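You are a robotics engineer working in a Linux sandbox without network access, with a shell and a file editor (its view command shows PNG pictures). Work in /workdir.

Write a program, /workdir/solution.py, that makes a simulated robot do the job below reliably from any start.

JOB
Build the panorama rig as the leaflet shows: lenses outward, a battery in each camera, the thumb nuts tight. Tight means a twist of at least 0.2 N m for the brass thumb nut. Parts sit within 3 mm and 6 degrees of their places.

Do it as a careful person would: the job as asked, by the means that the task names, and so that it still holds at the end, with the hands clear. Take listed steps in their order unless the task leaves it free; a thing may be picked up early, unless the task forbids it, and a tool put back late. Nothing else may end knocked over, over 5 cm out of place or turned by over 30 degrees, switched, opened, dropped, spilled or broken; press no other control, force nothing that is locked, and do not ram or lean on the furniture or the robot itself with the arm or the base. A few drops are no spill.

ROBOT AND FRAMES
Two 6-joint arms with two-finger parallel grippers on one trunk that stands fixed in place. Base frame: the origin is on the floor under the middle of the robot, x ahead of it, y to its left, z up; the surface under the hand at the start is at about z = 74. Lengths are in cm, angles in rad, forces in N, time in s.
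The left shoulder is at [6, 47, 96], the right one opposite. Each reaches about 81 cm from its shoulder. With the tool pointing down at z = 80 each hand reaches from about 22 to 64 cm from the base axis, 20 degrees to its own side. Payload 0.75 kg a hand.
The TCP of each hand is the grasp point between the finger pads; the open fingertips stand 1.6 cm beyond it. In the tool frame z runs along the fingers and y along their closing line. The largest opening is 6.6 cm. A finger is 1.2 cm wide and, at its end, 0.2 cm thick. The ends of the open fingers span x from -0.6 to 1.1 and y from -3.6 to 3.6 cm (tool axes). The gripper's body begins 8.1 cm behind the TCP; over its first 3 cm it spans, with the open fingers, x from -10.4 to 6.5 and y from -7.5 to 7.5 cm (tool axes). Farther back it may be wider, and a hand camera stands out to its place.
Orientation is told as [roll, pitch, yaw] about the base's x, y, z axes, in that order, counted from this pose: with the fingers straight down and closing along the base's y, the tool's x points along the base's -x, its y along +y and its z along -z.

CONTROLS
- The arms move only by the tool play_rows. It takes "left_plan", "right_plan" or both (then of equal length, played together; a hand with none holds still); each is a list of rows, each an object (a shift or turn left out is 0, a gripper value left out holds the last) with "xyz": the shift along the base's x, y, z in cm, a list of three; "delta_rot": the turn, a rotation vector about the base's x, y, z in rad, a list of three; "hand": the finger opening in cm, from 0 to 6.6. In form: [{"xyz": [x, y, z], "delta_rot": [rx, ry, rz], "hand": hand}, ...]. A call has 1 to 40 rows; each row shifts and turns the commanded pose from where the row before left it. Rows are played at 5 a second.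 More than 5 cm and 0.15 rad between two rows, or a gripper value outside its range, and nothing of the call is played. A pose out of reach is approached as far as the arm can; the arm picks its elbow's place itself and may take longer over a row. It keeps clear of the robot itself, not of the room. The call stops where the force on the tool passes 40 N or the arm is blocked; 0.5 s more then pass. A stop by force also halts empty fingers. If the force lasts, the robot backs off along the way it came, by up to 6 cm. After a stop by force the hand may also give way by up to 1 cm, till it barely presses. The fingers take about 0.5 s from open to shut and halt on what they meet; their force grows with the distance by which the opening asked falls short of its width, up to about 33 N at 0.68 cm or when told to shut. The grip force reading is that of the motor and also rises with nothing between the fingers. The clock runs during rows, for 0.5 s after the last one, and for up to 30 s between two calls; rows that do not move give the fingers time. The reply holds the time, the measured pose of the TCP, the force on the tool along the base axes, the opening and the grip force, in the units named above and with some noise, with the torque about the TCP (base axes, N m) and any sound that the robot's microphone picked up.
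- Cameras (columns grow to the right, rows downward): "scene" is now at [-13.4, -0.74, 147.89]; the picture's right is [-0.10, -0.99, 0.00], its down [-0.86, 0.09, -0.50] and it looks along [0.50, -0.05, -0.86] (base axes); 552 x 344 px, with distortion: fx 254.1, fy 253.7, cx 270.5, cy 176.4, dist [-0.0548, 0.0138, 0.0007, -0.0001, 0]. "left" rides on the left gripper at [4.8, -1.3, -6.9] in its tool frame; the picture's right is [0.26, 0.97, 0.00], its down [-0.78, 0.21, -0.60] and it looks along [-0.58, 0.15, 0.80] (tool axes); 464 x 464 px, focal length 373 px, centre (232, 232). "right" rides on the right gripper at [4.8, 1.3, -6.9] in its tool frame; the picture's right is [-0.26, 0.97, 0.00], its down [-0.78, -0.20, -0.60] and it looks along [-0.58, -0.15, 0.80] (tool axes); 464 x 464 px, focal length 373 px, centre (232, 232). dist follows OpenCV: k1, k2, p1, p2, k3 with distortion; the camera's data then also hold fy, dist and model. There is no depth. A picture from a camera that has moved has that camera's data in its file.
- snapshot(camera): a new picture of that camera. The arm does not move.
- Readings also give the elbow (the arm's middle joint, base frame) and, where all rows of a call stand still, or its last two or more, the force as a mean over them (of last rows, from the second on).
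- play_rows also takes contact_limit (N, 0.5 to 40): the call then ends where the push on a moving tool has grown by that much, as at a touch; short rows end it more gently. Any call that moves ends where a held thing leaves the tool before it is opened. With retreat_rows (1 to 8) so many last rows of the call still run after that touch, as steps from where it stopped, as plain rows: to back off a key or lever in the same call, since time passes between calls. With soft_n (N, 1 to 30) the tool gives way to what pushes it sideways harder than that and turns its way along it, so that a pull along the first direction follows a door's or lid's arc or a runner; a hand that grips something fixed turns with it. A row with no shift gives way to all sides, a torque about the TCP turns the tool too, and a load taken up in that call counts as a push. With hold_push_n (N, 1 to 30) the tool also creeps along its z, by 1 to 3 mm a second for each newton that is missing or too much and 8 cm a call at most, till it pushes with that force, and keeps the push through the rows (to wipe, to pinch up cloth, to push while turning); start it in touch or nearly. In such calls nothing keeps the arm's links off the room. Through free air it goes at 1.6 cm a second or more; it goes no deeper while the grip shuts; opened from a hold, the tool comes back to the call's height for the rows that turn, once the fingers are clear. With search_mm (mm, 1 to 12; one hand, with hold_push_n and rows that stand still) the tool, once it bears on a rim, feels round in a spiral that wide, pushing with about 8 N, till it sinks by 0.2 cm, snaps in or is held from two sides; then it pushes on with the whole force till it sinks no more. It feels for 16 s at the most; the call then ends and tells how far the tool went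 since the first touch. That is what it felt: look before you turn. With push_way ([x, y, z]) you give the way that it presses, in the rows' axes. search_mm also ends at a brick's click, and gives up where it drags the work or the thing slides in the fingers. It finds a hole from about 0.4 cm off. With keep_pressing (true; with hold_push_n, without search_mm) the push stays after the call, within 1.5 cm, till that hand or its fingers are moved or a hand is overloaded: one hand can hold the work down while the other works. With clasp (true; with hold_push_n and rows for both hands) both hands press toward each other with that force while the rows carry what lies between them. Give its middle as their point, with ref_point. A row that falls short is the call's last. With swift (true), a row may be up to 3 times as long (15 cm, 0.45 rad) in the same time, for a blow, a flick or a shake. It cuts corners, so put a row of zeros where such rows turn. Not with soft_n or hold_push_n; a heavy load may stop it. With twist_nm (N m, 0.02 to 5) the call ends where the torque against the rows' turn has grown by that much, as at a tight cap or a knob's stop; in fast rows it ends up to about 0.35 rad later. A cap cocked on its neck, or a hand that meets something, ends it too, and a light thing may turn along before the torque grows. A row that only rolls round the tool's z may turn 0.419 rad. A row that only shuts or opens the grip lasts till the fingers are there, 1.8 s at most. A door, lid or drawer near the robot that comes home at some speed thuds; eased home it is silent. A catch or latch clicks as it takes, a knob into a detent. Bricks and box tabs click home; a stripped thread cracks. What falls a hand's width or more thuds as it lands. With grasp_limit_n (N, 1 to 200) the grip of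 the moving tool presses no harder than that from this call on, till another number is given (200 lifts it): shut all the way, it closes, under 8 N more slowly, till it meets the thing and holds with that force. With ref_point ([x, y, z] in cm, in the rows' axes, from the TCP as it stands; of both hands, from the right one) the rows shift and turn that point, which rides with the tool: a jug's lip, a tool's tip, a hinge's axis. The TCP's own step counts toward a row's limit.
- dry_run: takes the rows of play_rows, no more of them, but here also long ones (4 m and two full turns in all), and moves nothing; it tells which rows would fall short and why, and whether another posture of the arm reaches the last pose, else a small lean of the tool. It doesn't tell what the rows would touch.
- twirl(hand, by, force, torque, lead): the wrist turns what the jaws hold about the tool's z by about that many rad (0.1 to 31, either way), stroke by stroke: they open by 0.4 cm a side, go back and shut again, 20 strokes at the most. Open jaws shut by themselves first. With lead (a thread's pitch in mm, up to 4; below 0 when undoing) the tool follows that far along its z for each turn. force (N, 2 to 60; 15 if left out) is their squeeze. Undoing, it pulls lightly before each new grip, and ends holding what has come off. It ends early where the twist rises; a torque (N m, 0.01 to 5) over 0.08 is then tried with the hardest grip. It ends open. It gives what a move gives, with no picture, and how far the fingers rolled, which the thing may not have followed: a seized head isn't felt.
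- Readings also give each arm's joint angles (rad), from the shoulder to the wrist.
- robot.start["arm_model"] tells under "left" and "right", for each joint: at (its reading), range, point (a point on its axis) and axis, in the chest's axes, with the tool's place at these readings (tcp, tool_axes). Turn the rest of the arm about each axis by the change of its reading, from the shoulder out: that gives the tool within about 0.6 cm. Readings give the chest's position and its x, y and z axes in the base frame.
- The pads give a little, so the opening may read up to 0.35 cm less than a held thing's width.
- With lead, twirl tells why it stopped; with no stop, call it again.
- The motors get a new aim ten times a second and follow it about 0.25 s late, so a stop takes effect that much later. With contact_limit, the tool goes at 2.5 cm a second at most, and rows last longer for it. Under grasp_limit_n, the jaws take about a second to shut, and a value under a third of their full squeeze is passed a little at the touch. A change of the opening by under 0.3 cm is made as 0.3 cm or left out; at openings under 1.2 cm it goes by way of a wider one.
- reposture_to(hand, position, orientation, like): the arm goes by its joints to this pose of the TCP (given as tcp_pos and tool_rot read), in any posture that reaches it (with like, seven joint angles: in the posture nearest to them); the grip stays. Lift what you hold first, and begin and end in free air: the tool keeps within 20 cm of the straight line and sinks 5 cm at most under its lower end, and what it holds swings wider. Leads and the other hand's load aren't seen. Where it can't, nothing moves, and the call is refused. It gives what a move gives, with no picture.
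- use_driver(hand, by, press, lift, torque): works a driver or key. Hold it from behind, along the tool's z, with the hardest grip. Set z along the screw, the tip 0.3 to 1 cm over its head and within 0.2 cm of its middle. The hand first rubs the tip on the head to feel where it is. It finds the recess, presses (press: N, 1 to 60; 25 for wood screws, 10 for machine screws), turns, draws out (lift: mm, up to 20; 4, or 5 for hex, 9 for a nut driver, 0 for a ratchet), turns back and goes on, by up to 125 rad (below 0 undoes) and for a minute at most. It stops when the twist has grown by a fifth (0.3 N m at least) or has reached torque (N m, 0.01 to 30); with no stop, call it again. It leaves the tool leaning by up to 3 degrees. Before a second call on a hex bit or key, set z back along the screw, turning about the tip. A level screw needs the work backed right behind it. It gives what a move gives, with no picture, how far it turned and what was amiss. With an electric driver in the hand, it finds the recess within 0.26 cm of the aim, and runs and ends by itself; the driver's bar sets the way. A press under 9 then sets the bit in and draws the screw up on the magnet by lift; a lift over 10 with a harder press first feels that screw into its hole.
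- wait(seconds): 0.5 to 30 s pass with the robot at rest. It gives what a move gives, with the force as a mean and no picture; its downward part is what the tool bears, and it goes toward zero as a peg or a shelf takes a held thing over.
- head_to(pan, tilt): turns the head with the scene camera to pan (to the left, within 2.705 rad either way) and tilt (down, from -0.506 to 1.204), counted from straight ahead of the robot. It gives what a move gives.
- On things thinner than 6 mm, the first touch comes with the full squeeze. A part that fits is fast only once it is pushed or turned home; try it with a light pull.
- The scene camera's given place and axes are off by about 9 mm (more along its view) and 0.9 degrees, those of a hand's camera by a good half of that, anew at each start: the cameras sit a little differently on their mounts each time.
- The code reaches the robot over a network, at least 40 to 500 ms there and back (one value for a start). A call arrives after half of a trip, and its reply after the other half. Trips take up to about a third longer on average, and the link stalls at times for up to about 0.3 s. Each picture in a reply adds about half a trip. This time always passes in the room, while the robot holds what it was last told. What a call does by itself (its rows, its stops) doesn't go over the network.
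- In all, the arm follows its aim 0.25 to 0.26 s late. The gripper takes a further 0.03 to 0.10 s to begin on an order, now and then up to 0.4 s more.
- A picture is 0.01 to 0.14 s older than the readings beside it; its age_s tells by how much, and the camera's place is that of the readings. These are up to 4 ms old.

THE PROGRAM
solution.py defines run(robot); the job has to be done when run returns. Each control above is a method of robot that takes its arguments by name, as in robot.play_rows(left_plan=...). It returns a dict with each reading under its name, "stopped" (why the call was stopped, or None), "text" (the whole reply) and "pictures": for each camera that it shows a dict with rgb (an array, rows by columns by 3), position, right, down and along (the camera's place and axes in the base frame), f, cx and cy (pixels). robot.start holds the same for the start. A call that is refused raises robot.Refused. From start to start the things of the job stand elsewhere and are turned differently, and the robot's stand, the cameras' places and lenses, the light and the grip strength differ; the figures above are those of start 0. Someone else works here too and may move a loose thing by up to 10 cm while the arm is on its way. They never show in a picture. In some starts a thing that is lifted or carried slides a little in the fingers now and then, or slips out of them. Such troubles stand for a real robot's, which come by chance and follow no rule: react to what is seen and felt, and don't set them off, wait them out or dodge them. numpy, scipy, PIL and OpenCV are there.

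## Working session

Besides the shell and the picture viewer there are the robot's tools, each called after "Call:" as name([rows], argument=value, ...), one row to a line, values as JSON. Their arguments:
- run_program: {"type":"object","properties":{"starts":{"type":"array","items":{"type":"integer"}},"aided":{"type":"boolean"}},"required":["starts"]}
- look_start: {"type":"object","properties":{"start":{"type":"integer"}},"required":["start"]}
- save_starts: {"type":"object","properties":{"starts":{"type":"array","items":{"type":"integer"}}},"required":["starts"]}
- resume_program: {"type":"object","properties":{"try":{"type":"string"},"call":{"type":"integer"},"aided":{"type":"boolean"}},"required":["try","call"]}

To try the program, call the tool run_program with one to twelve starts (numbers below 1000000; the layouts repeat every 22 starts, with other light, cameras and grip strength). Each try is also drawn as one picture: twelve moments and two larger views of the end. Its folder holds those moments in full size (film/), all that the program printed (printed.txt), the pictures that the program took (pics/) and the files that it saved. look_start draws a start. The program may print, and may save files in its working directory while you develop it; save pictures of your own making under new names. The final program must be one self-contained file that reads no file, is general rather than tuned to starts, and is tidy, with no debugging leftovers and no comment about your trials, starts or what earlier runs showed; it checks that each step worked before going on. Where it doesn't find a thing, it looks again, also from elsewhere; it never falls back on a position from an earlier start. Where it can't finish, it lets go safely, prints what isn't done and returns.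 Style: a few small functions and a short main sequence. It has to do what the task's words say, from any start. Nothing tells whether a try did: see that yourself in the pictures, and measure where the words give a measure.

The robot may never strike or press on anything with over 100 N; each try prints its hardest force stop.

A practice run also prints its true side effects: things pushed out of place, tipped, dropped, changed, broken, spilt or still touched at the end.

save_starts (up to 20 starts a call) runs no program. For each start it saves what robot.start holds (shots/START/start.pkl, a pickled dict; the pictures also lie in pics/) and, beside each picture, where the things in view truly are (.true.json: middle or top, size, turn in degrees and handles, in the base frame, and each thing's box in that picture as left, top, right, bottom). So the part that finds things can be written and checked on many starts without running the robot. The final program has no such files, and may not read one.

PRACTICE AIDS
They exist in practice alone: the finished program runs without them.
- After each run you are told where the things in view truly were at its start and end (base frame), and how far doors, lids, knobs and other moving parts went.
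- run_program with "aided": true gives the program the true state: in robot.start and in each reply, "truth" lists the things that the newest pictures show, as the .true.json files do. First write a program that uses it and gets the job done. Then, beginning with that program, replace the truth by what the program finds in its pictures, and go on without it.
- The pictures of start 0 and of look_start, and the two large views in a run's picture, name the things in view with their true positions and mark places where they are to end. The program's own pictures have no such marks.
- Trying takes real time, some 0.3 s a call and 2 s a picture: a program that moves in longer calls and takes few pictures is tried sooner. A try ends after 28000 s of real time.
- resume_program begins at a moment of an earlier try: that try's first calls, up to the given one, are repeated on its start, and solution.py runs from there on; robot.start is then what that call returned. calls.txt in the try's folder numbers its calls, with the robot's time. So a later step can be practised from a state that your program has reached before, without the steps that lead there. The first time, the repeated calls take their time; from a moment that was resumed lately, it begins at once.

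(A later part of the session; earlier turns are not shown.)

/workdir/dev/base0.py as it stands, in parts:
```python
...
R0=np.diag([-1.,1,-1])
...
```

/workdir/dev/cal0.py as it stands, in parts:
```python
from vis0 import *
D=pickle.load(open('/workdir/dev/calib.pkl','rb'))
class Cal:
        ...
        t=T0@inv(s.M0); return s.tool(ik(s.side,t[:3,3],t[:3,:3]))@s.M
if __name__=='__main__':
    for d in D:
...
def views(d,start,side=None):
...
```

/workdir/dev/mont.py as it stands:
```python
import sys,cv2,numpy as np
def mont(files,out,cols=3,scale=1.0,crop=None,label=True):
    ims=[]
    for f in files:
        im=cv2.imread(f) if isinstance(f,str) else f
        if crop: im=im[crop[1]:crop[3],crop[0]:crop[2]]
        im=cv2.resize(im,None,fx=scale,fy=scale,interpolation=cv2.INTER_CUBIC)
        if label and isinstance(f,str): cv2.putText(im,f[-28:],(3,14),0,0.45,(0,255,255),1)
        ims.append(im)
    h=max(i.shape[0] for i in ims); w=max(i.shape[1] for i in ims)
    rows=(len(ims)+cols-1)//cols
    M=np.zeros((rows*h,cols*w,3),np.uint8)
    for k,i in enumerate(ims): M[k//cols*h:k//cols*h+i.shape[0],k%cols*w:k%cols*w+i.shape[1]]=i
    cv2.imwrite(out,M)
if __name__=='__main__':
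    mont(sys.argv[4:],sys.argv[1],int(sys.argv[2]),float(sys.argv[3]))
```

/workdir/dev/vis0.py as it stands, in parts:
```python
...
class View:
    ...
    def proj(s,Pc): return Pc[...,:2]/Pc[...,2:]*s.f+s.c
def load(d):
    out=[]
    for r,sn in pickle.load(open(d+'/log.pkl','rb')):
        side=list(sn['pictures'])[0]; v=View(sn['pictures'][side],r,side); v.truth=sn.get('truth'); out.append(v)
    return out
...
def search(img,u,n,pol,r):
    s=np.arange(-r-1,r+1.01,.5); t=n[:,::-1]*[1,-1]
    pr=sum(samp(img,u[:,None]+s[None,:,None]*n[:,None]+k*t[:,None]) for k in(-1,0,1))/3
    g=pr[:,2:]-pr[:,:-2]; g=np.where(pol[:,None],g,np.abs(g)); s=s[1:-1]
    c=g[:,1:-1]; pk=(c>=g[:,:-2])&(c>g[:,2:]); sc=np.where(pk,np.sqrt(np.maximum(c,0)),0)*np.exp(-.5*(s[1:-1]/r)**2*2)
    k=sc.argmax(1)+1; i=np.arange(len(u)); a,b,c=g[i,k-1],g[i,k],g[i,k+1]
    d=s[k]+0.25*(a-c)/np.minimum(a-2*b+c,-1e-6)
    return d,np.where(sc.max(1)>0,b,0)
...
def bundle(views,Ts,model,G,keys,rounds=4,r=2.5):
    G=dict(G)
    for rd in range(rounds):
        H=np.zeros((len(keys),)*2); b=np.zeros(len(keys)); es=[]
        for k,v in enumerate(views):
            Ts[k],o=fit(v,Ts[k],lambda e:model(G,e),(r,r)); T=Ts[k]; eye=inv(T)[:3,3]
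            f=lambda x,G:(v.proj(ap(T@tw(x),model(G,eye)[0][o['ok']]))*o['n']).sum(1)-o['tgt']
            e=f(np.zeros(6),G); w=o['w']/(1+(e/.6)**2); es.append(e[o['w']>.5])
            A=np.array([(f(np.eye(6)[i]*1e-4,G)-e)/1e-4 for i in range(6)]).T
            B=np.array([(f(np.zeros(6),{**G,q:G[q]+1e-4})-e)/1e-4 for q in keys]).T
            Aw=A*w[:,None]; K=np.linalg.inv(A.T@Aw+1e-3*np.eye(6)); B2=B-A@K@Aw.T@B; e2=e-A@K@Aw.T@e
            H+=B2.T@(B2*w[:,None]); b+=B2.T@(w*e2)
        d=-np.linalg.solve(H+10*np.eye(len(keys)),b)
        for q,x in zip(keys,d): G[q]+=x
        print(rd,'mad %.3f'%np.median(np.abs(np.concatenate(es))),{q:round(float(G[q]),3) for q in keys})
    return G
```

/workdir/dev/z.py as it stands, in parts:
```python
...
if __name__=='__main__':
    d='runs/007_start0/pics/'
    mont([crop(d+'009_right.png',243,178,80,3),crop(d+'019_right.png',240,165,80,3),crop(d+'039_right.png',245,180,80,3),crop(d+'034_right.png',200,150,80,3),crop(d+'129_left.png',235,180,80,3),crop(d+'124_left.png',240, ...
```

View /workdir/view/a.png

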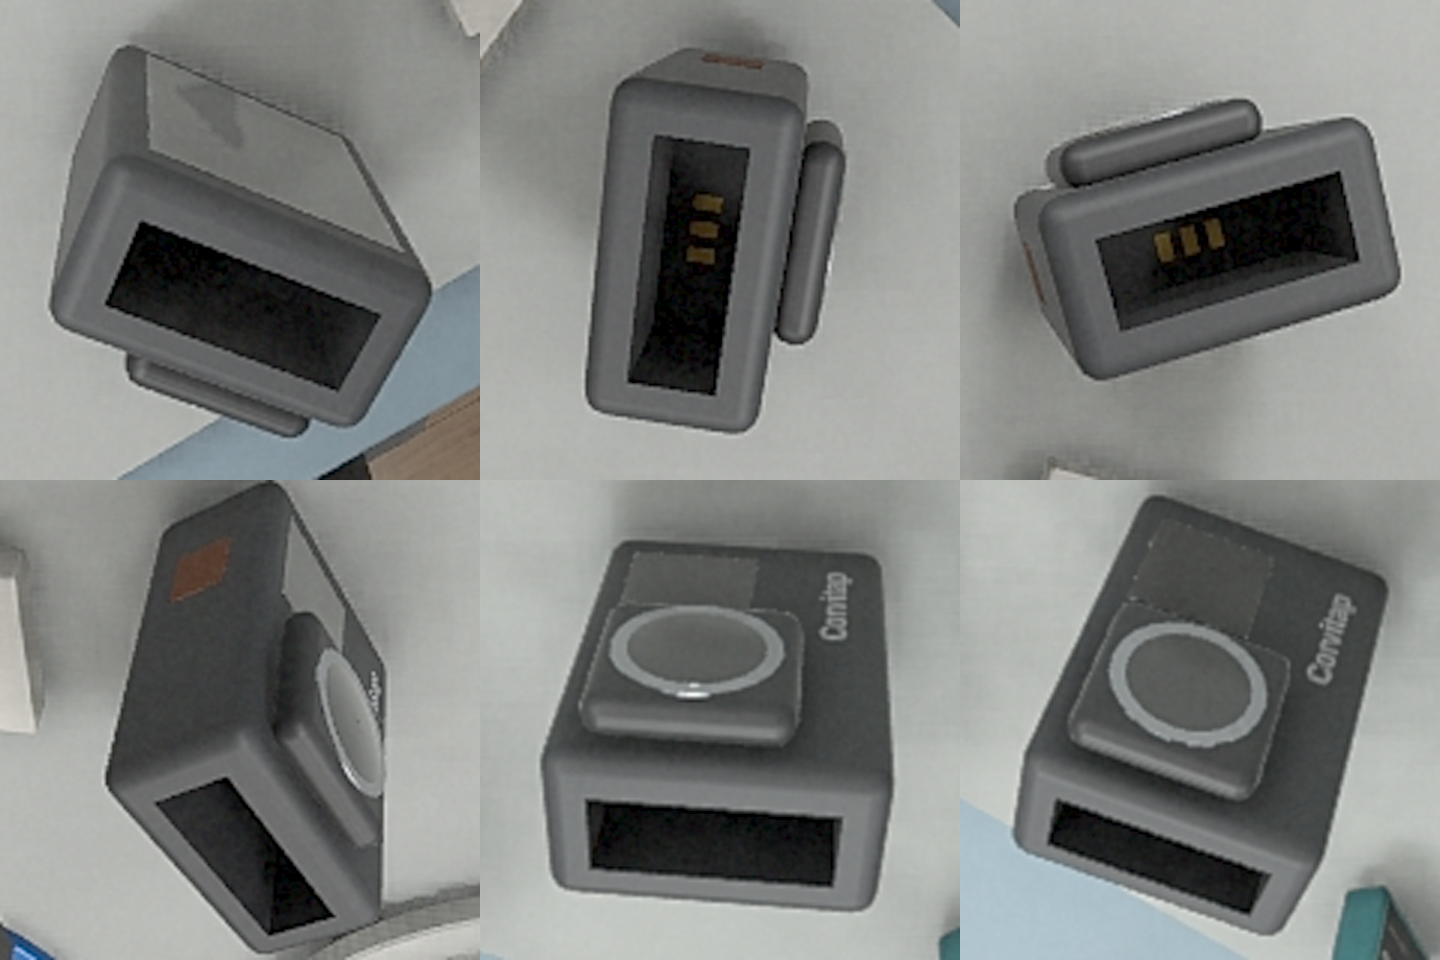

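View /workdir/view/b.png

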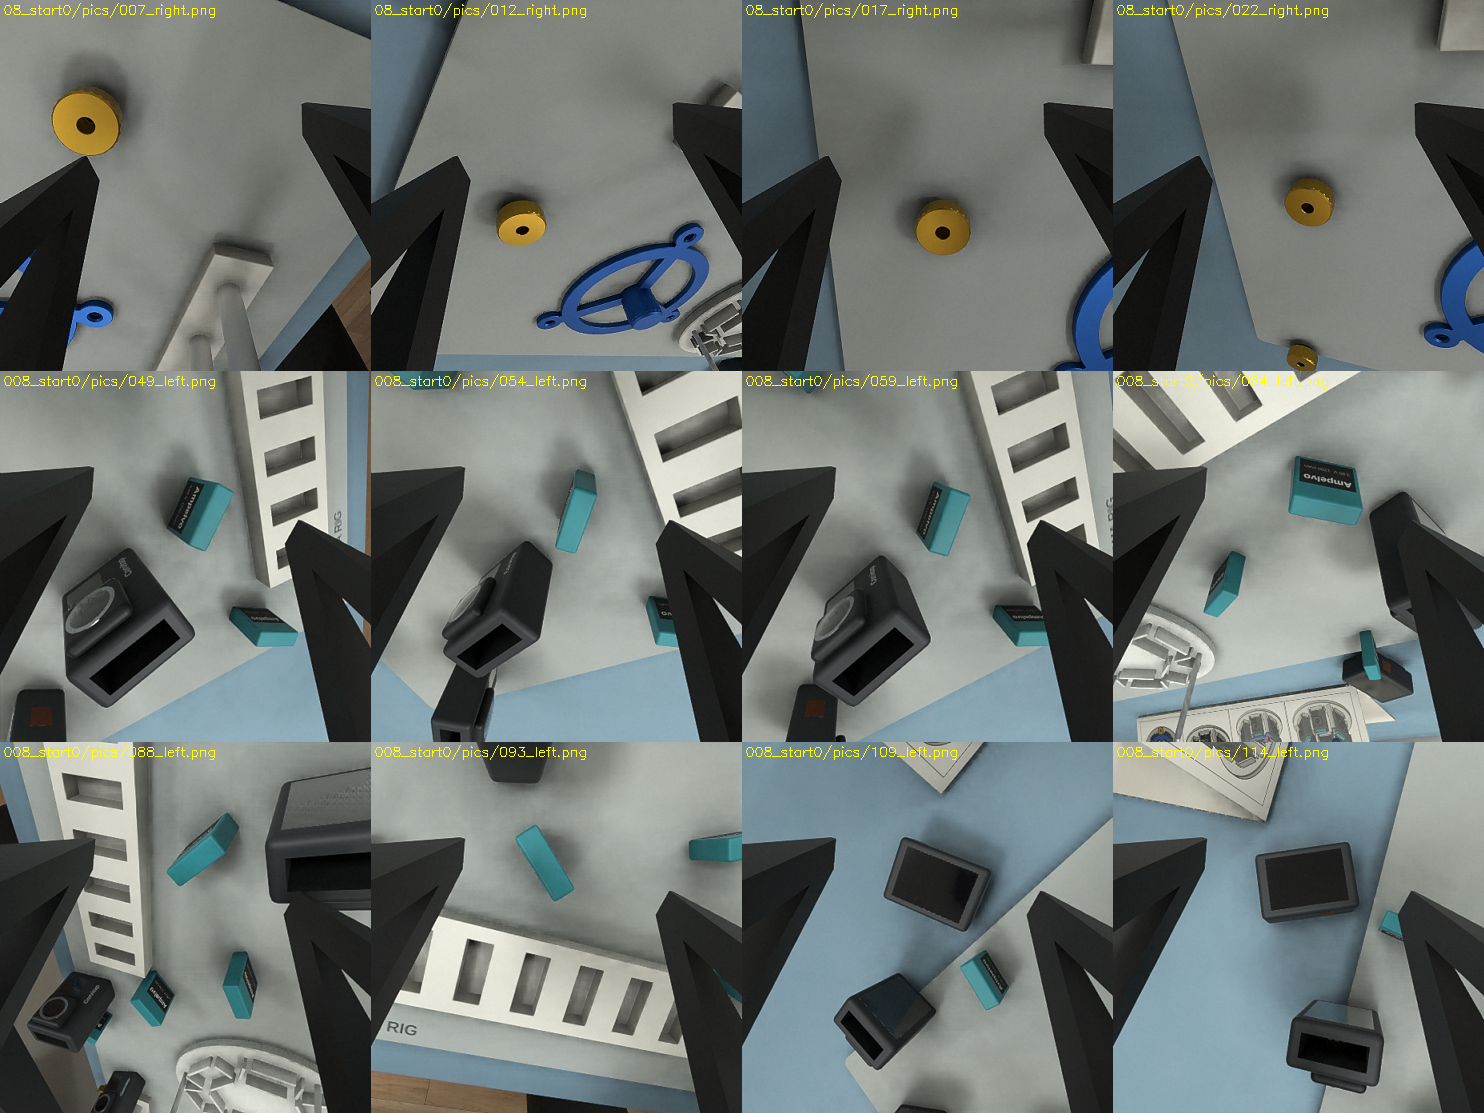

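```bash
mkdir -p /workdir/src && cd /workdir && cat > src/a_geom.py <<'E'
import itertools

import cv2
import numpy as np
from scipy.optimize import least_squares

X, Y, Z = np.eye(3)
PI = np.pi
TABLE, MAT_TOP = 74.0, 74.8


# ---------------------------------------------------------------- geometry (cm, rad; poses are 4 x 4)

def unit(v):
    return v / np.maximum(np.linalg.norm(v, axis=-1, keepdims=True), 1e-9)


def norm(v):
    return float(np.linalg.norm(v))


def cross(a, b):
    return a[..., [1, 2, 0]] * b[..., [2, 0, 1]] - a[..., [2, 0, 1]] * b[..., [1, 2, 0]]


def shift(p):
    T = np.eye(4)
    T[:3, 3] = p
    return T


def turn(w):
    T = np.eye(4)
    T[:3, :3] = cv2.Rodrigues(np.array(w, float))[0]
    return T


def step_pose(x):
    """The pose for a shift x[:3] and a rotation vector x[3:]."""
    T = turn(x[3:6])
    T[:3, 3] = x[:3]
    return T


def rotvec(T):
    w = np.array([T[2, 1] - T[1, 2], T[0, 2] - T[2, 0], T[1, 0] - T[0, 1]]) / 2
    sine, cosine = norm(w), (np.trace(T[:3, :3]) - 1) / 2
    if sine < 1e-6 and cosine < 0:
        return cv2.Rodrigues(T[:3, :3].copy())[0].ravel()
    return unit(w) * np.arctan2(sine, cosine) if sine > 1e-6 else w


def pose_step(T):
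    return np.r_[T[:3, 3], rotvec(T)]


def inv(T):
    U = np.eye(4)
    U[:3, :3] = T[:3, :3].T
    U[:3, 3] = -T[:3, 3] @ T[:3, :3]
    return U


def apply(T, points):
    return np.asarray(points, float) @ T[:3, :3].T + T[:3, 3]


def level(x, y, z, yaw=0.0):
    return step_pose([x, y, z, 0, 0, yaw])


def yaw_of(T):
    return np.arctan2(T[1, 0], T[0, 0])


def rot_only(T):
    return shift(-T[:3, 3]) @ T


def slab(centre, half, yaw=0.0):
    """A box as a solid: six planes (n, d), with n.p + d < 0 inside."""
    normals = np.r_[np.eye(3), -np.eye(3)]
    return moved(level(*centre, yaw), np.c_[normals, -np.tile(half, 2)])


def moved(T, solids):
    return solids @ inv(T)


def hidden(eye, points, solids):
    """Which points have one of the solids between them and the eye."""
    if len(solids) == 0 or len(points) == 0:
        return np.zeros(len(points), bool)
    planes = solids.transpose(1, 0, 2)
    a = (planes[..., :3] @ eye + planes[..., 3])[..., None]
    b = planes[..., :3] @ points.T + planes[..., 3:]
    t = a / np.where(np.abs(a - b) < 1e-9, 1e-9, a - b)
    enter = np.where(a > 0, np.where(b > 0, 2, t), 0).max(0)
    leave = np.where(b > 0, np.where(a > 0, -1, t), 1).min(0)
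    return (enter < leave).any(0)


def distance(points, solids):
    """How far the nearest of the points is outside the solids (below 0: inside)."""
    if len(solids) == 0 or len(points) == 0:
        return 99.0
    return float((solids[..., :3] @ points.T + solids[..., 3:]).max(1).min())

E
cat > src/b_edges.py <<'E'

# ---------------------------------------------------------------- edge models
# An edge sample is a row: point, tangent, two normals, rounding radius, and whether its sign is known.
# Seen along a ray, its dark side is m = tangent x ray; it shows where m has no part against either normal.

def samples(*columns):
    count = len(columns[0])
    return np.hstack([np.broadcast_to(c, (count, 3)) for c in columns[:4]]
                     + [np.full((count, 1), float(c)) for c in columns[4:]])


def along(a, b, gap):
    a, b = np.array(a, float), np.array(b, float)
    count = max(1, round(norm(b - a) / gap))
    return a + (np.arange(count)[:, None] + 0.5) / count * (b - a)


def outline(points, tangent, n1, n2, radius=0.0, signed=1):
    """Where two faces meet, seen against what lies behind."""
    return np.vstack([samples(points, s * tangent, n1, n2, radius, signed) for s in (1, -1)])


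def mark(points, face, dark, signed=1):
    """A border drawn on a face, with the dark side towards `dark`."""
    return samples(points, cross(dark, face), dark, dark, 0, signed)


def box_edges(centre, half, radius=0.0, gap=0.5, signed=1):
    rows, core = [], np.array(half) - radius
    for k, s1, s2 in itertools.product(range(3), (1, -1), (1, -1)):
        t, n1, n2 = np.roll(np.eye(3), -k, 0) * [[1], [s1], [s2]]
        middle = centre + (n1 + n2) * core
        rows.append(outline(along(middle - t * core, middle + t * core, gap), t, n1, n2, radius, signed))
    return np.vstack(rows)


def patch(centre, face, half, bright=1, gap=0.5):
    """A rectangle on a face; `half` is 0 along the face's normal."""
    rows, (u, v) = [], np.eye(3)[np.abs(face) < 0.5]
    for out, t in ((u, v), (-u, v), (v, u), (-v, u)):
        middle = centre + out * half
        rows.append(mark(along(middle - t * half, middle + t * half, gap), face, bright * out))
    return np.vstack(rows)


def spokes(count, axis=Z):
    angles = (np.arange(count)[:, None] + 0.5) * 2 * PI / count
    return np.cos(angles) * np.roll(axis, 1) + np.sin(angles) * np.roll(axis, 2)


def disc(centre, face, radius, count, bright=1):
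    out = spokes(count, np.abs(face))
    return mark(centre + radius * out, face, bright * out)


def rod(a, b, radius, gap=0.6, signed=1):
    return outline(along(a, b, gap), unit(np.subtract(b, a)), 0, 0, radius, signed)


def drum(centre, radius, half, count, fillet=0.0, signed=1, bore=False):
    """The outline of an upright cylinder, or of a hole."""
    out, s = spokes(count), -1 if bore else 1
    return np.vstack([outline(centre + (radius - fillet) * out + up * (half - fillet), cross(Z, out), s * out, up,
                              fillet, signed) for up in (Z, -Z)])


def placed(T, edges):
    edges = edges.copy()
    edges[:, :12] = (edges[:, :12].reshape(-1, 3) @ T[:3, :3].T).reshape(-1, 12)
    edges[:, :3] += T[:3, 3]
    return edges


def around(count, edges):
    return np.vstack([placed(turn(Z * 2 * PI * k / count), edges) for k in range(count)])

E
cat > dev/geo.py <<'E'
import sys,pickle
sys.path.insert(0,'/workdir/dev')
import cal0
from mont import mont
exec(open('/workdir/src/a_geom.py').read()+open('/workdir/src/b_edges.py').read())
np.set_printoptions(precision=3,suppress=True,linewidth=200)
A=np.array
def camera(G):
    return np.vstack([box_edges(0*X,(G['hx'],G['hy'],G['hz']),G['r'],.3),patch(A([G['ox'],G['oy'],G['hz']]),Z,A([G['sx'],G['sy'],0]),1,.25),
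      box_edges(A([G['lx'],G['ly'],G['lz']]),(G['lt'],G['lw'],G['lh']),G['lr'],.3),disc(A([G['gx'],G['ly'],G['lz']]),X,G['g1'],24,-1),disc(A([G['gx'],G['ly'],G['lz']]),X,G['g0'],24,1)]),A([slab((0,0,0),(1.1,2.15,3.15)),slab((1.5,G['ly'],G['lz']),(.15,1.3,1.3))])
def battery(G):
    return np.vstack([box_edges(0*X,(G['hx'],G['hy'],G['hz']),G['r'],.2)]+[patch(A([s*G['hx'],0,G['lz']]),s*X,A([0,G['lw'],G['lh']]),-1,.3) for s in(1,-1)]),np.zeros((0,6,4))
def plate(G):
    t=G['t']; c=Z*t/2
    ring=np.vstack([drum(c,G['R1'],t/2,72),drum(c,G['R0'],t/2,60,bore=True)]); a=(np.arctan2(ring[:,1],ring[:,0])+PI/3)%(2*PI/3)-PI/3; ring=ring[np.abs(a)>.17]
    eye=drum(c+X*G['re'],G['e1'],t/2,16); eye=eye[eye[:,0]-G['re']>-.55*G['e1']]
    sp=box_edges(c+X*3.2,(1.6,G['sw'],t/2),0,.4); sp=sp[np.abs(sp[:,3])>.5]
    return np.vstack([ring,around(3,np.vstack([eye,drum(c+X*G['re'],G['e0'],t/2,12,bore=True),sp])),drum(Z*(G['kh']-2),G['kr'],2,24,G['kf'])[:48],rod(Z*.8,Z*2.6,G['kr'],.3)]),A([slab((0,0,1.5),(.8,.8,1.1))])
def nut(G):
    return np.vstack([drum(Z*G['h']/2,G['R'],G['h']/2,32,G['f']),rod(Z*.2,Z*.8,G['R'],.2),disc(Z*G['h'],Z,G['b'],16,-1)]),np.zeros((0,6,4))
def tube(G):
    return np.vstack([rod(Z*-3.5,Z*3.5,G['R'],.3,0),disc(Z*G['h'],Z,G['b'],16,-1),disc(Z*G['h'],Z,G['R2'],24,1)]),np.zeros((0,6,4))
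def tray(G):
    return np.vstack([patch(Z*G['h'],Z,A([G['hx'],G['hy'],0]),1,.5)]+[patch(A([G['ox'],(k-2.5)*G['p'],G['h']]),Z,A([G['sx'],G['sy'],0]),-1,.4) for k in range(6)]),np.zeros((0,6,4))
def stand(G):
    return patch(Z*G['h'],Z,A([G['hx'],G['hy'],0]),1,.4),np.zeros((0,6,4))
def chan(v,w): return cv2.GaussianBlur(v.rgb.astype(np.float32)@A(w,np.float32),(0,0),.7)
def geom(v,T,E,S):
    C=inv(v.T)@T; eye=inv(C)[:3,3]; m=unit(cross(E[:,3:6],E[:,:3]-eye)); Q=E[:,:3]+m*E[:,12:13]
    ok=((m*E[:,6:9]).sum(1)>=0)&((m*E[:,9:12]).sum(1)>=0)&~hidden(eye,Q,S)&(np.abs((unit(Q-eye)*E[:,3:6]).sum(1))<.97)
    u=v.proj(apply(C,Q)); n=unit((m@C[:3,:3].T)[:,:2]); ui=np.clip(u.round().astype(int),0,463)
    return u,n,ok&(u>4).all(1)&(u<459).all(1)&(apply(C,Q)[:,2]>1)
import vis0
def bundle(views,T,model,G,keys,w,ranges=(10,6,4,3,2,2,2),fixT=(),usemask=True,name='a'):
    G=dict(G); ims=[chan(v,w) for v in views]
    for rd,r in enumerate(ranges):
        E,S=model(G); obs=[]
        for v,im in zip(views,ims):
            u,n,ok=geom(v,T,E,S)
            if usemask: ui=np.clip(u.round().astype(int),0,463); ok&=~v.mask[ui[:,1],ui[:,0]]
            if ok.sum()<8: continue
            d,g=vis0.search(im,u[ok],-n[ok],E[ok,13]>0,r); obs.append((v,ok,n[ok],(u[ok]*n[ok]).sum(1)-d,np.clip(g/8,0,1)))
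        ks=keys if rd>0 else []
        nv=len(obs)
        def res(x):
            E,S=model({**G,**{k:G[k]+x[6+i] for i,k in enumerate(ks)}}); T1=T@step_pose(x[:6])
            return np.concatenate([((geom(v,T1,E,S[:0])[0][ok]*n).sum(1)-t)*np.sqrt(w_) for v,ok,n,t,w_ in obs]+[x[6:]*3,x[list(fixT)]*1e4,x[:6]])
        o=least_squares(res,np.zeros(6+len(ks)),loss='cauchy',f_scale=r*.25,diff_step=None,max_nfev=12)
        T=T@step_pose(o.x[:6])
        for i,k in enumerate(ks): G[k]+=o.x[6+i]
    print('mad %.3f'%np.median(np.abs(o.fun)),'pos',T[:3,3],'rot',np.degrees(rotvec(T)),{k:round(float(G[k]),3) for k in G})
    E,S=model(G); out=[]
    for v,*_ in obs[:8]:
        u,n,ok=geom(v,T,E,S); c=(u[ok].min(0)+u[ok].max(0))/2; rr=np.ptp(u[ok],axis=0).max()/2+8; sc=180/rr
        M=A([[sc,0,180-c[0]*sc],[0,sc,180-c[1]*sc]]); im=cv2.warpAffine((255*(v.rgb[...,::-1]/255.)**.7).astype(np.uint8),M,(360,360),flags=cv2.INTER_CUBIC)
        for p in u[ok]@M[:,:2].T+M[:,2]: cv2.circle(im,tuple((p*8).round().astype(int)),9,(0,0,255),-1,cv2.LINE_AA,3)
        out.append(im)
    mont(out,f'view/{name}.png',4,1)
    return T,G
if __name__=='__main__':
    V=cal0.views('runs/007_start0','0'); V8=cal0.views('runs/008_start0','0')
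    pick=lambda V,a,b,s:[v for v in V if a<=int(v.name.split('/')[-1][:3])<=b and v.side==s]
    import json
    for t in json.load(open('shots/0/pics/000_scene.true.json'))['things']: print(t['name'],t['centre'],t['size'],t['yaw'])
    G=dict(hx=1.25,hy=2.3,hz=3.3,r=.35,ox=0,oy=0,sx=.6,sy=1.65,lx=1.5,ly=.6,lz=1.6,lt=.27,lw=1.45,lh=1.45,lr=.22,gx=1.85,g1=1.2,g0=1.)
    for vs,p,yw,nm in((pick(V,9,44,'right'),(32,-15.6),-147,'a'),(pick(V,124,165,'left'),(45.4,22.1),17,'b')):
        for dy in(0,90,180,270):
            T=level(*p,78.1,np.radians(yw+dy))@shift(-X*.3); E,S=camera(G); sc=0
            for v in vs:
                u,n,ok=geom(v,T,E,S); o,s=vis0.shift(v,u[ok],n[ok],np.ones(ok.sum(),bool),12,2); sc+=s
            print(dy,sc)
E
python3 dev/geo.py
```

```text
rig base [48.0, -7.0, 79.9] [18.2, 18.2, 10.3] -90.0
rig camera [45.4, 22.1, 78.1] [4.6, 3.1, 6.6] 17.0
teal battery [43.4, 10.4, 76.5] [3.2, 1.1, 3.4] 116.0
rig camera [60.5, 22.6, 78.1] [4.6, 3.1, 6.6] -173.0
teal battery [37.1, 28.7, 76.5] [3.2, 1.1, 3.4] 150.0
rig camera [32.0, -15.6, 78.1] [4.6, 3.1, 6.6] -147.0
teal battery [39.8, 19.6, 76.5] [3.2, 1.1, 3.4] 48.0
rig camera [51.9, 28.9, 78.1] [4.6, 3.1, 6.6] -124.0
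teal battery [29.5, -1.9, 76.5] [3.2, 1.1, 3.4] 156.0
rig camera [65.3, 13.7, 75.5] [4.6, 3.1, 6.6] 113.0
teal battery [58.1, 15.3, 76.5] [3.2, 1.1, 3.4] 169.0
rig camera [29.6, 2.9, 78.1] [4.6, 3.1, 6.6] -173.0
teal battery [36.8, 5.7, 76.5] [3.2, 1.1, 3.4] 126.0
blue top plate [47.0, -26.6, 76.2] [15.6, 15.6, 2.8] -78.0
spacer tube [33.5, -23.0, 79.5] [1.4, 1.4, 7.5] -90.0
spacer tube [33.5, -28.0, 79.5] [1.4, 1.4, 7.5] -90.0
0 1.5315789926469126
90 4.487379523408755
180 2.2318134535142344
270 5.98734168944041
0 2.927399133701499
90 6.549529145757537
180 2.3559889774546554
270 7.545234677748765
```

```bash
cd /workdir && cat > dev/geo2.py <<'E'
from geo import *
V=cal0.views('runs/007_start0','0'); V8=cal0.views('runs/008_start0','0')
pick=lambda V,a,b,s:[v for v in V if a<=int(v.name.split('/')[-1][:3])<=b and v.side==s]
G=dict(hx=1.25,hy=2.3,hz=3.3,r=.35,ox=0,oy=0,sx=.6,sy=1.65,lx=1.5,ly=.6,lz=1.6,lt=.27,lw=1.45,lh=1.45,lr=.22,gx=1.85,g1=1.2,g0=1.)
for vs,p,yw,nm in((pick(V,9,44,'right'),(32,-15.6),-147,'a'),(pick(V,124,165,'left'),(45.4,22.1),17,'b')):
    bundle(vs,level(*p,78.1,np.radians(yw-90))@shift(-X*.3),camera,G,list(G),(-1/3,)*3,name=nm,usemask=False)
G=dict(hx=.55,hy=1.6,hz=1.7,r=.12,lz=-.4,lw=1.35,lh=1.)
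bundle(pick(V8,49,102,'left'),level(36.8,5.7,76.5,np.radians(126-90)),battery,G,list(G),(-1,1,0),name='c',usemask=False)
G=dict(t=.4,R1=6.5,R0=5.2,re=7.8,e1=1.,e0=.4,sw=.55,kh=2.8,kr=1.2,kf=.1)
for dy in (90,):
    bundle(pick(V,52,88,'right'),level(47,-26.6,74.8,np.radians(-78+dy)),plate,G,list(G),(-1,0,1),name='d',usemask=True)
E
python3 dev/geo2.py; python3 dev/mont.py view/e.png 1 1 view/a.png view/b.png;  python3 dev/mont.py view/f.png 1 1 view/c.png view/d.png
```

```text
Traceback (most recent call last):
  File "/workdir/dev/geo2.py", line 6, in <module>
    bundle(vs,level(*p,78.1,np.radians(yw-90))@shift(-X*.3),camera,G,list(G),(-1/3,)*3,name=nm,usemask=False)
    ~~~~~~^^^^^^^^^^^^^^^^^^^^^^^^^^^^^^^^^^^^^^^^^^^^^^^^^^^^^^^^^^^^^^^^^^^^^^^^^^^^^^^^^^^^^^^^^^^^^^^^^^^
  File "/workdir/dev/geo.py", line 48, in bundle
    o=least_squares(res,np.zeros(6+len(ks)),loss='cauchy',f_scale=r*.25,diff_step=None,max_nfev=12)
  File "/workdir/dev/geo.py", line 47, in res
    return np.concatenate([((geom(v,T1,E,S[:0])[0][ok]*n).sum(1)-t)*np.sqrt(w_) for v,ok,n,t,w_ in obs]+[x[6:]*3,x[list(fixT)]*1e4,x[:6]])
                             ~~~~~~~~~~~~~~~~~~~~~^^^^
IndexError: boolean index did not match indexed array along axis 0; size of axis is 524 but size of corresponding boolean axis is 532
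[ WARN:0@0.006] global loadsave.cpp:275 findDecoder imread_('view/c.png'): can't open/read file: check file path/integrity
Traceback (most recent call last):
  File "/workdir/dev/mont.py", line 16, in <module>
    mont(sys.argv[4:],sys.argv[1],int(sys.argv[2]),float(sys.argv[3]))
    ~~~~^^^^^^^^^^^^^^^^^^^^^^^^^^^^^^^^^^^^^^^^^^^^^^^^^^^^^^^^^^^^^^
  File "/workdir/dev/mont.py", line 7, in mont
    im=cv2.resize(im,None,fx=scale,fy=scale,interpolation=cv2.INTER_CUBIC)
cv2.error: OpenCV(4.12.0) /io/opencv/modules/imgproc/src/resize.cpp:4208: error: (-215:Assertion failed) !ssize.empty() in function 'resize'
```

View /workdir/view/e.png

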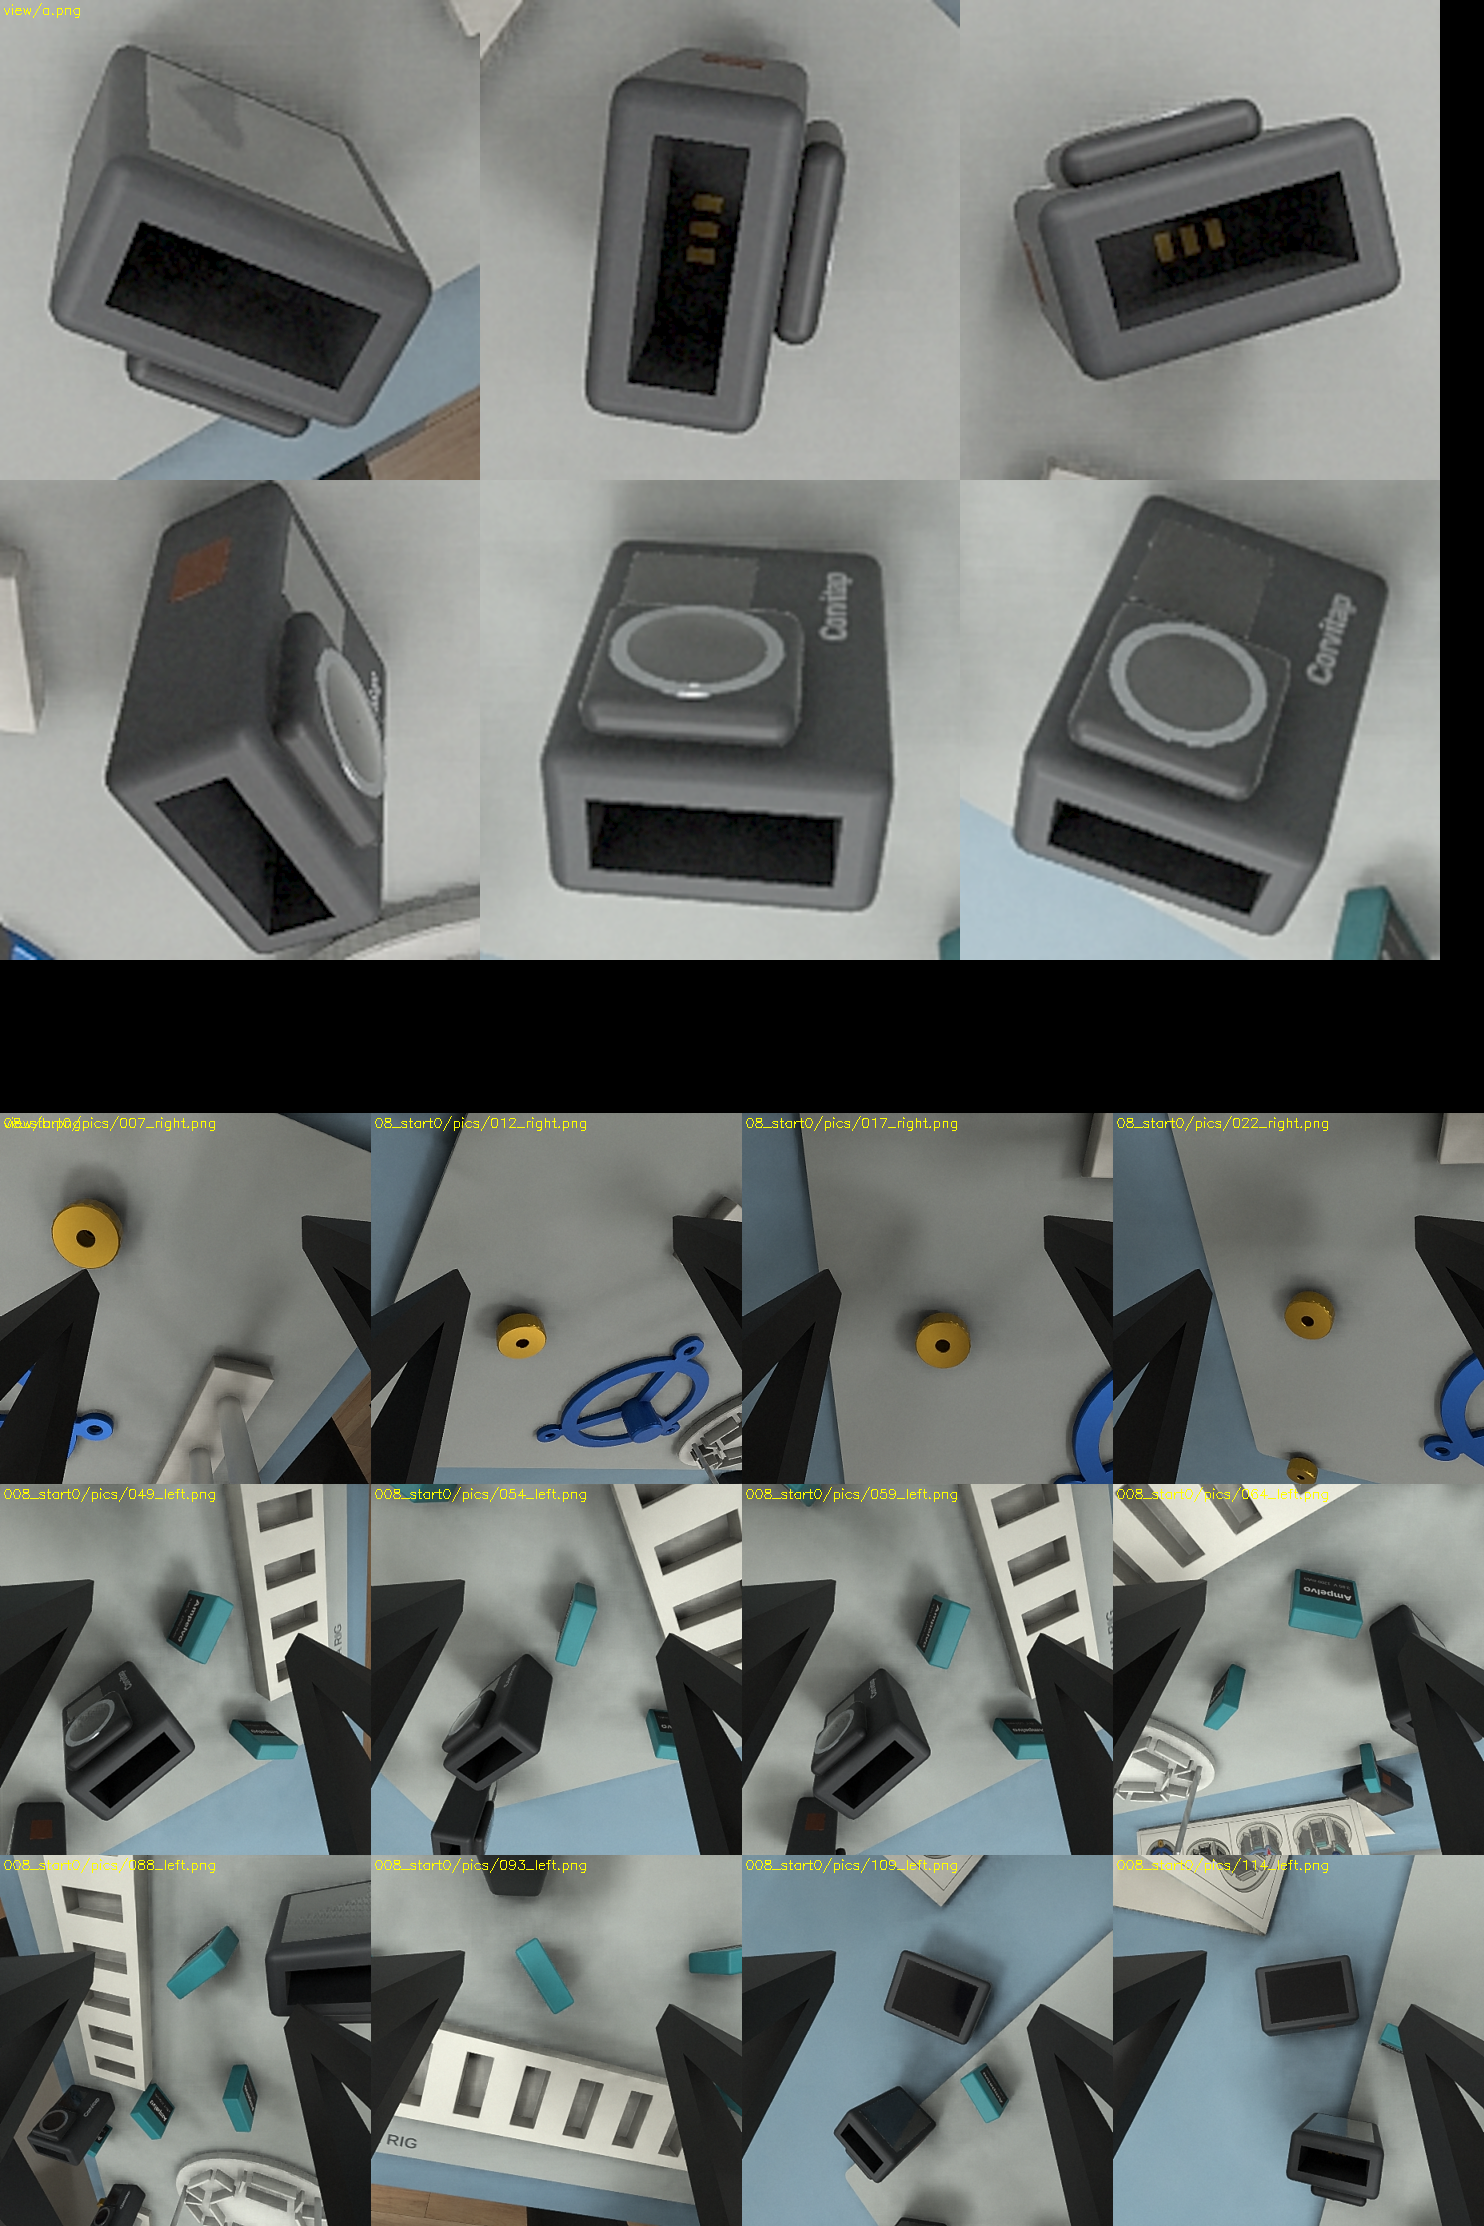

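View /workdir/view/f.png

```text
The path /workdir/view/f.png does not exist. Please provide a valid path.
```

```bash
cd /workdir && python3 - <<'E'
s=open('dev/geo.py').read()
s=s.replace("A=np.array\n","""A=np.array
CNT={'l':[],'i':None}
def along(a,b,gap):
    a,b=np.array(a,float),np.array(b,float)
    if CNT['i'] is None: count=max(1,round(norm(b-a)/gap)); CNT['l'].append(count)
    else: count=CNT['l'][CNT['i']]; CNT['i']+=1
    return a+(np.arange(count)[:,None]+0.5)/count*(b-a)
def frozen(model,G):
    CNT['l']=[];CNT['i']=None; model(G)
    def f(G):
        CNT['i']=0; return model(G)
    return f
""")
s=s.replace("G=dict(G); ims=","model=frozen(model,G); G=dict(G); ims=")
s=s.replace("eye=eye[eye[:,0]-G['re']>-.55*G['e1']]","eye=eye[eye[:,6]>-.55]")
open('dev/geo.py','w').write(s)
E
python3 dev/geo2.py && python3 dev/mont.py view/e.png 1 .8 view/a.png view/b.png &&  python3 dev/mont.py view/f.png 1 .8 view/c.png view/d.png
```

```text
mad 0.297 pos [ 32.182 -15.93   78.185] rot [ -0.122   0.173 122.906] {'hx': 1.254, 'hy': 2.292, 'hz': 3.298, 'r': 0.379, 'ox': -0.015, 'oy': -0.001, 'sx': 0.608, 'sy': 1.658, 'lx': 1.526, 'ly': 0.527, 'lz': 1.69, 'lt': 0.308, 'lw': 1.542, 'lh': 1.13, 'lr': 0.3, 'gx': 1.896, 'g1': 1.119, 'g0': 0.803}
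mad 0.231 pos [45.441 22.404 78.141] rot [  0.261   0.137 -72.773] {'hx': 1.248, 'hy': 2.303, 'hz': 3.326, 'r': 0.377, 'ox': 0.0, 'oy': 0.0, 'sx': 0.605, 'sy': 1.662, 'lx': 1.356, 'ly': 0.399, 'lz': 1.573, 'lt': 0.478, 'lw': 1.318, 'lh': 1.274, 'lr': 0.182, 'gx': 1.927, 'g1': 1.157, 'g0': 0.929}
mad 0.195 pos [36.935  5.684 76.481] rot [ 0.544 -1.285 36.358] {'hx': 0.485, 'hy': 1.56, 'hz': 1.651, 'r': 0.005, 'lz': -0.436, 'lw': 1.303, 'lh': 0.934}
mad 0.118 pos [ 47.149 -26.601  75.24 ] rot [ 0.596 -5.926 12.514] {'t': 0.211, 'R1': 6.566, 'R0': 5.22, 're': 7.777, 'e1': 1.026, 'e0': 0.341, 'sw': 0.548, 'kh': 2.291, 'kr': 1.207, 'kf': -0.324}
```

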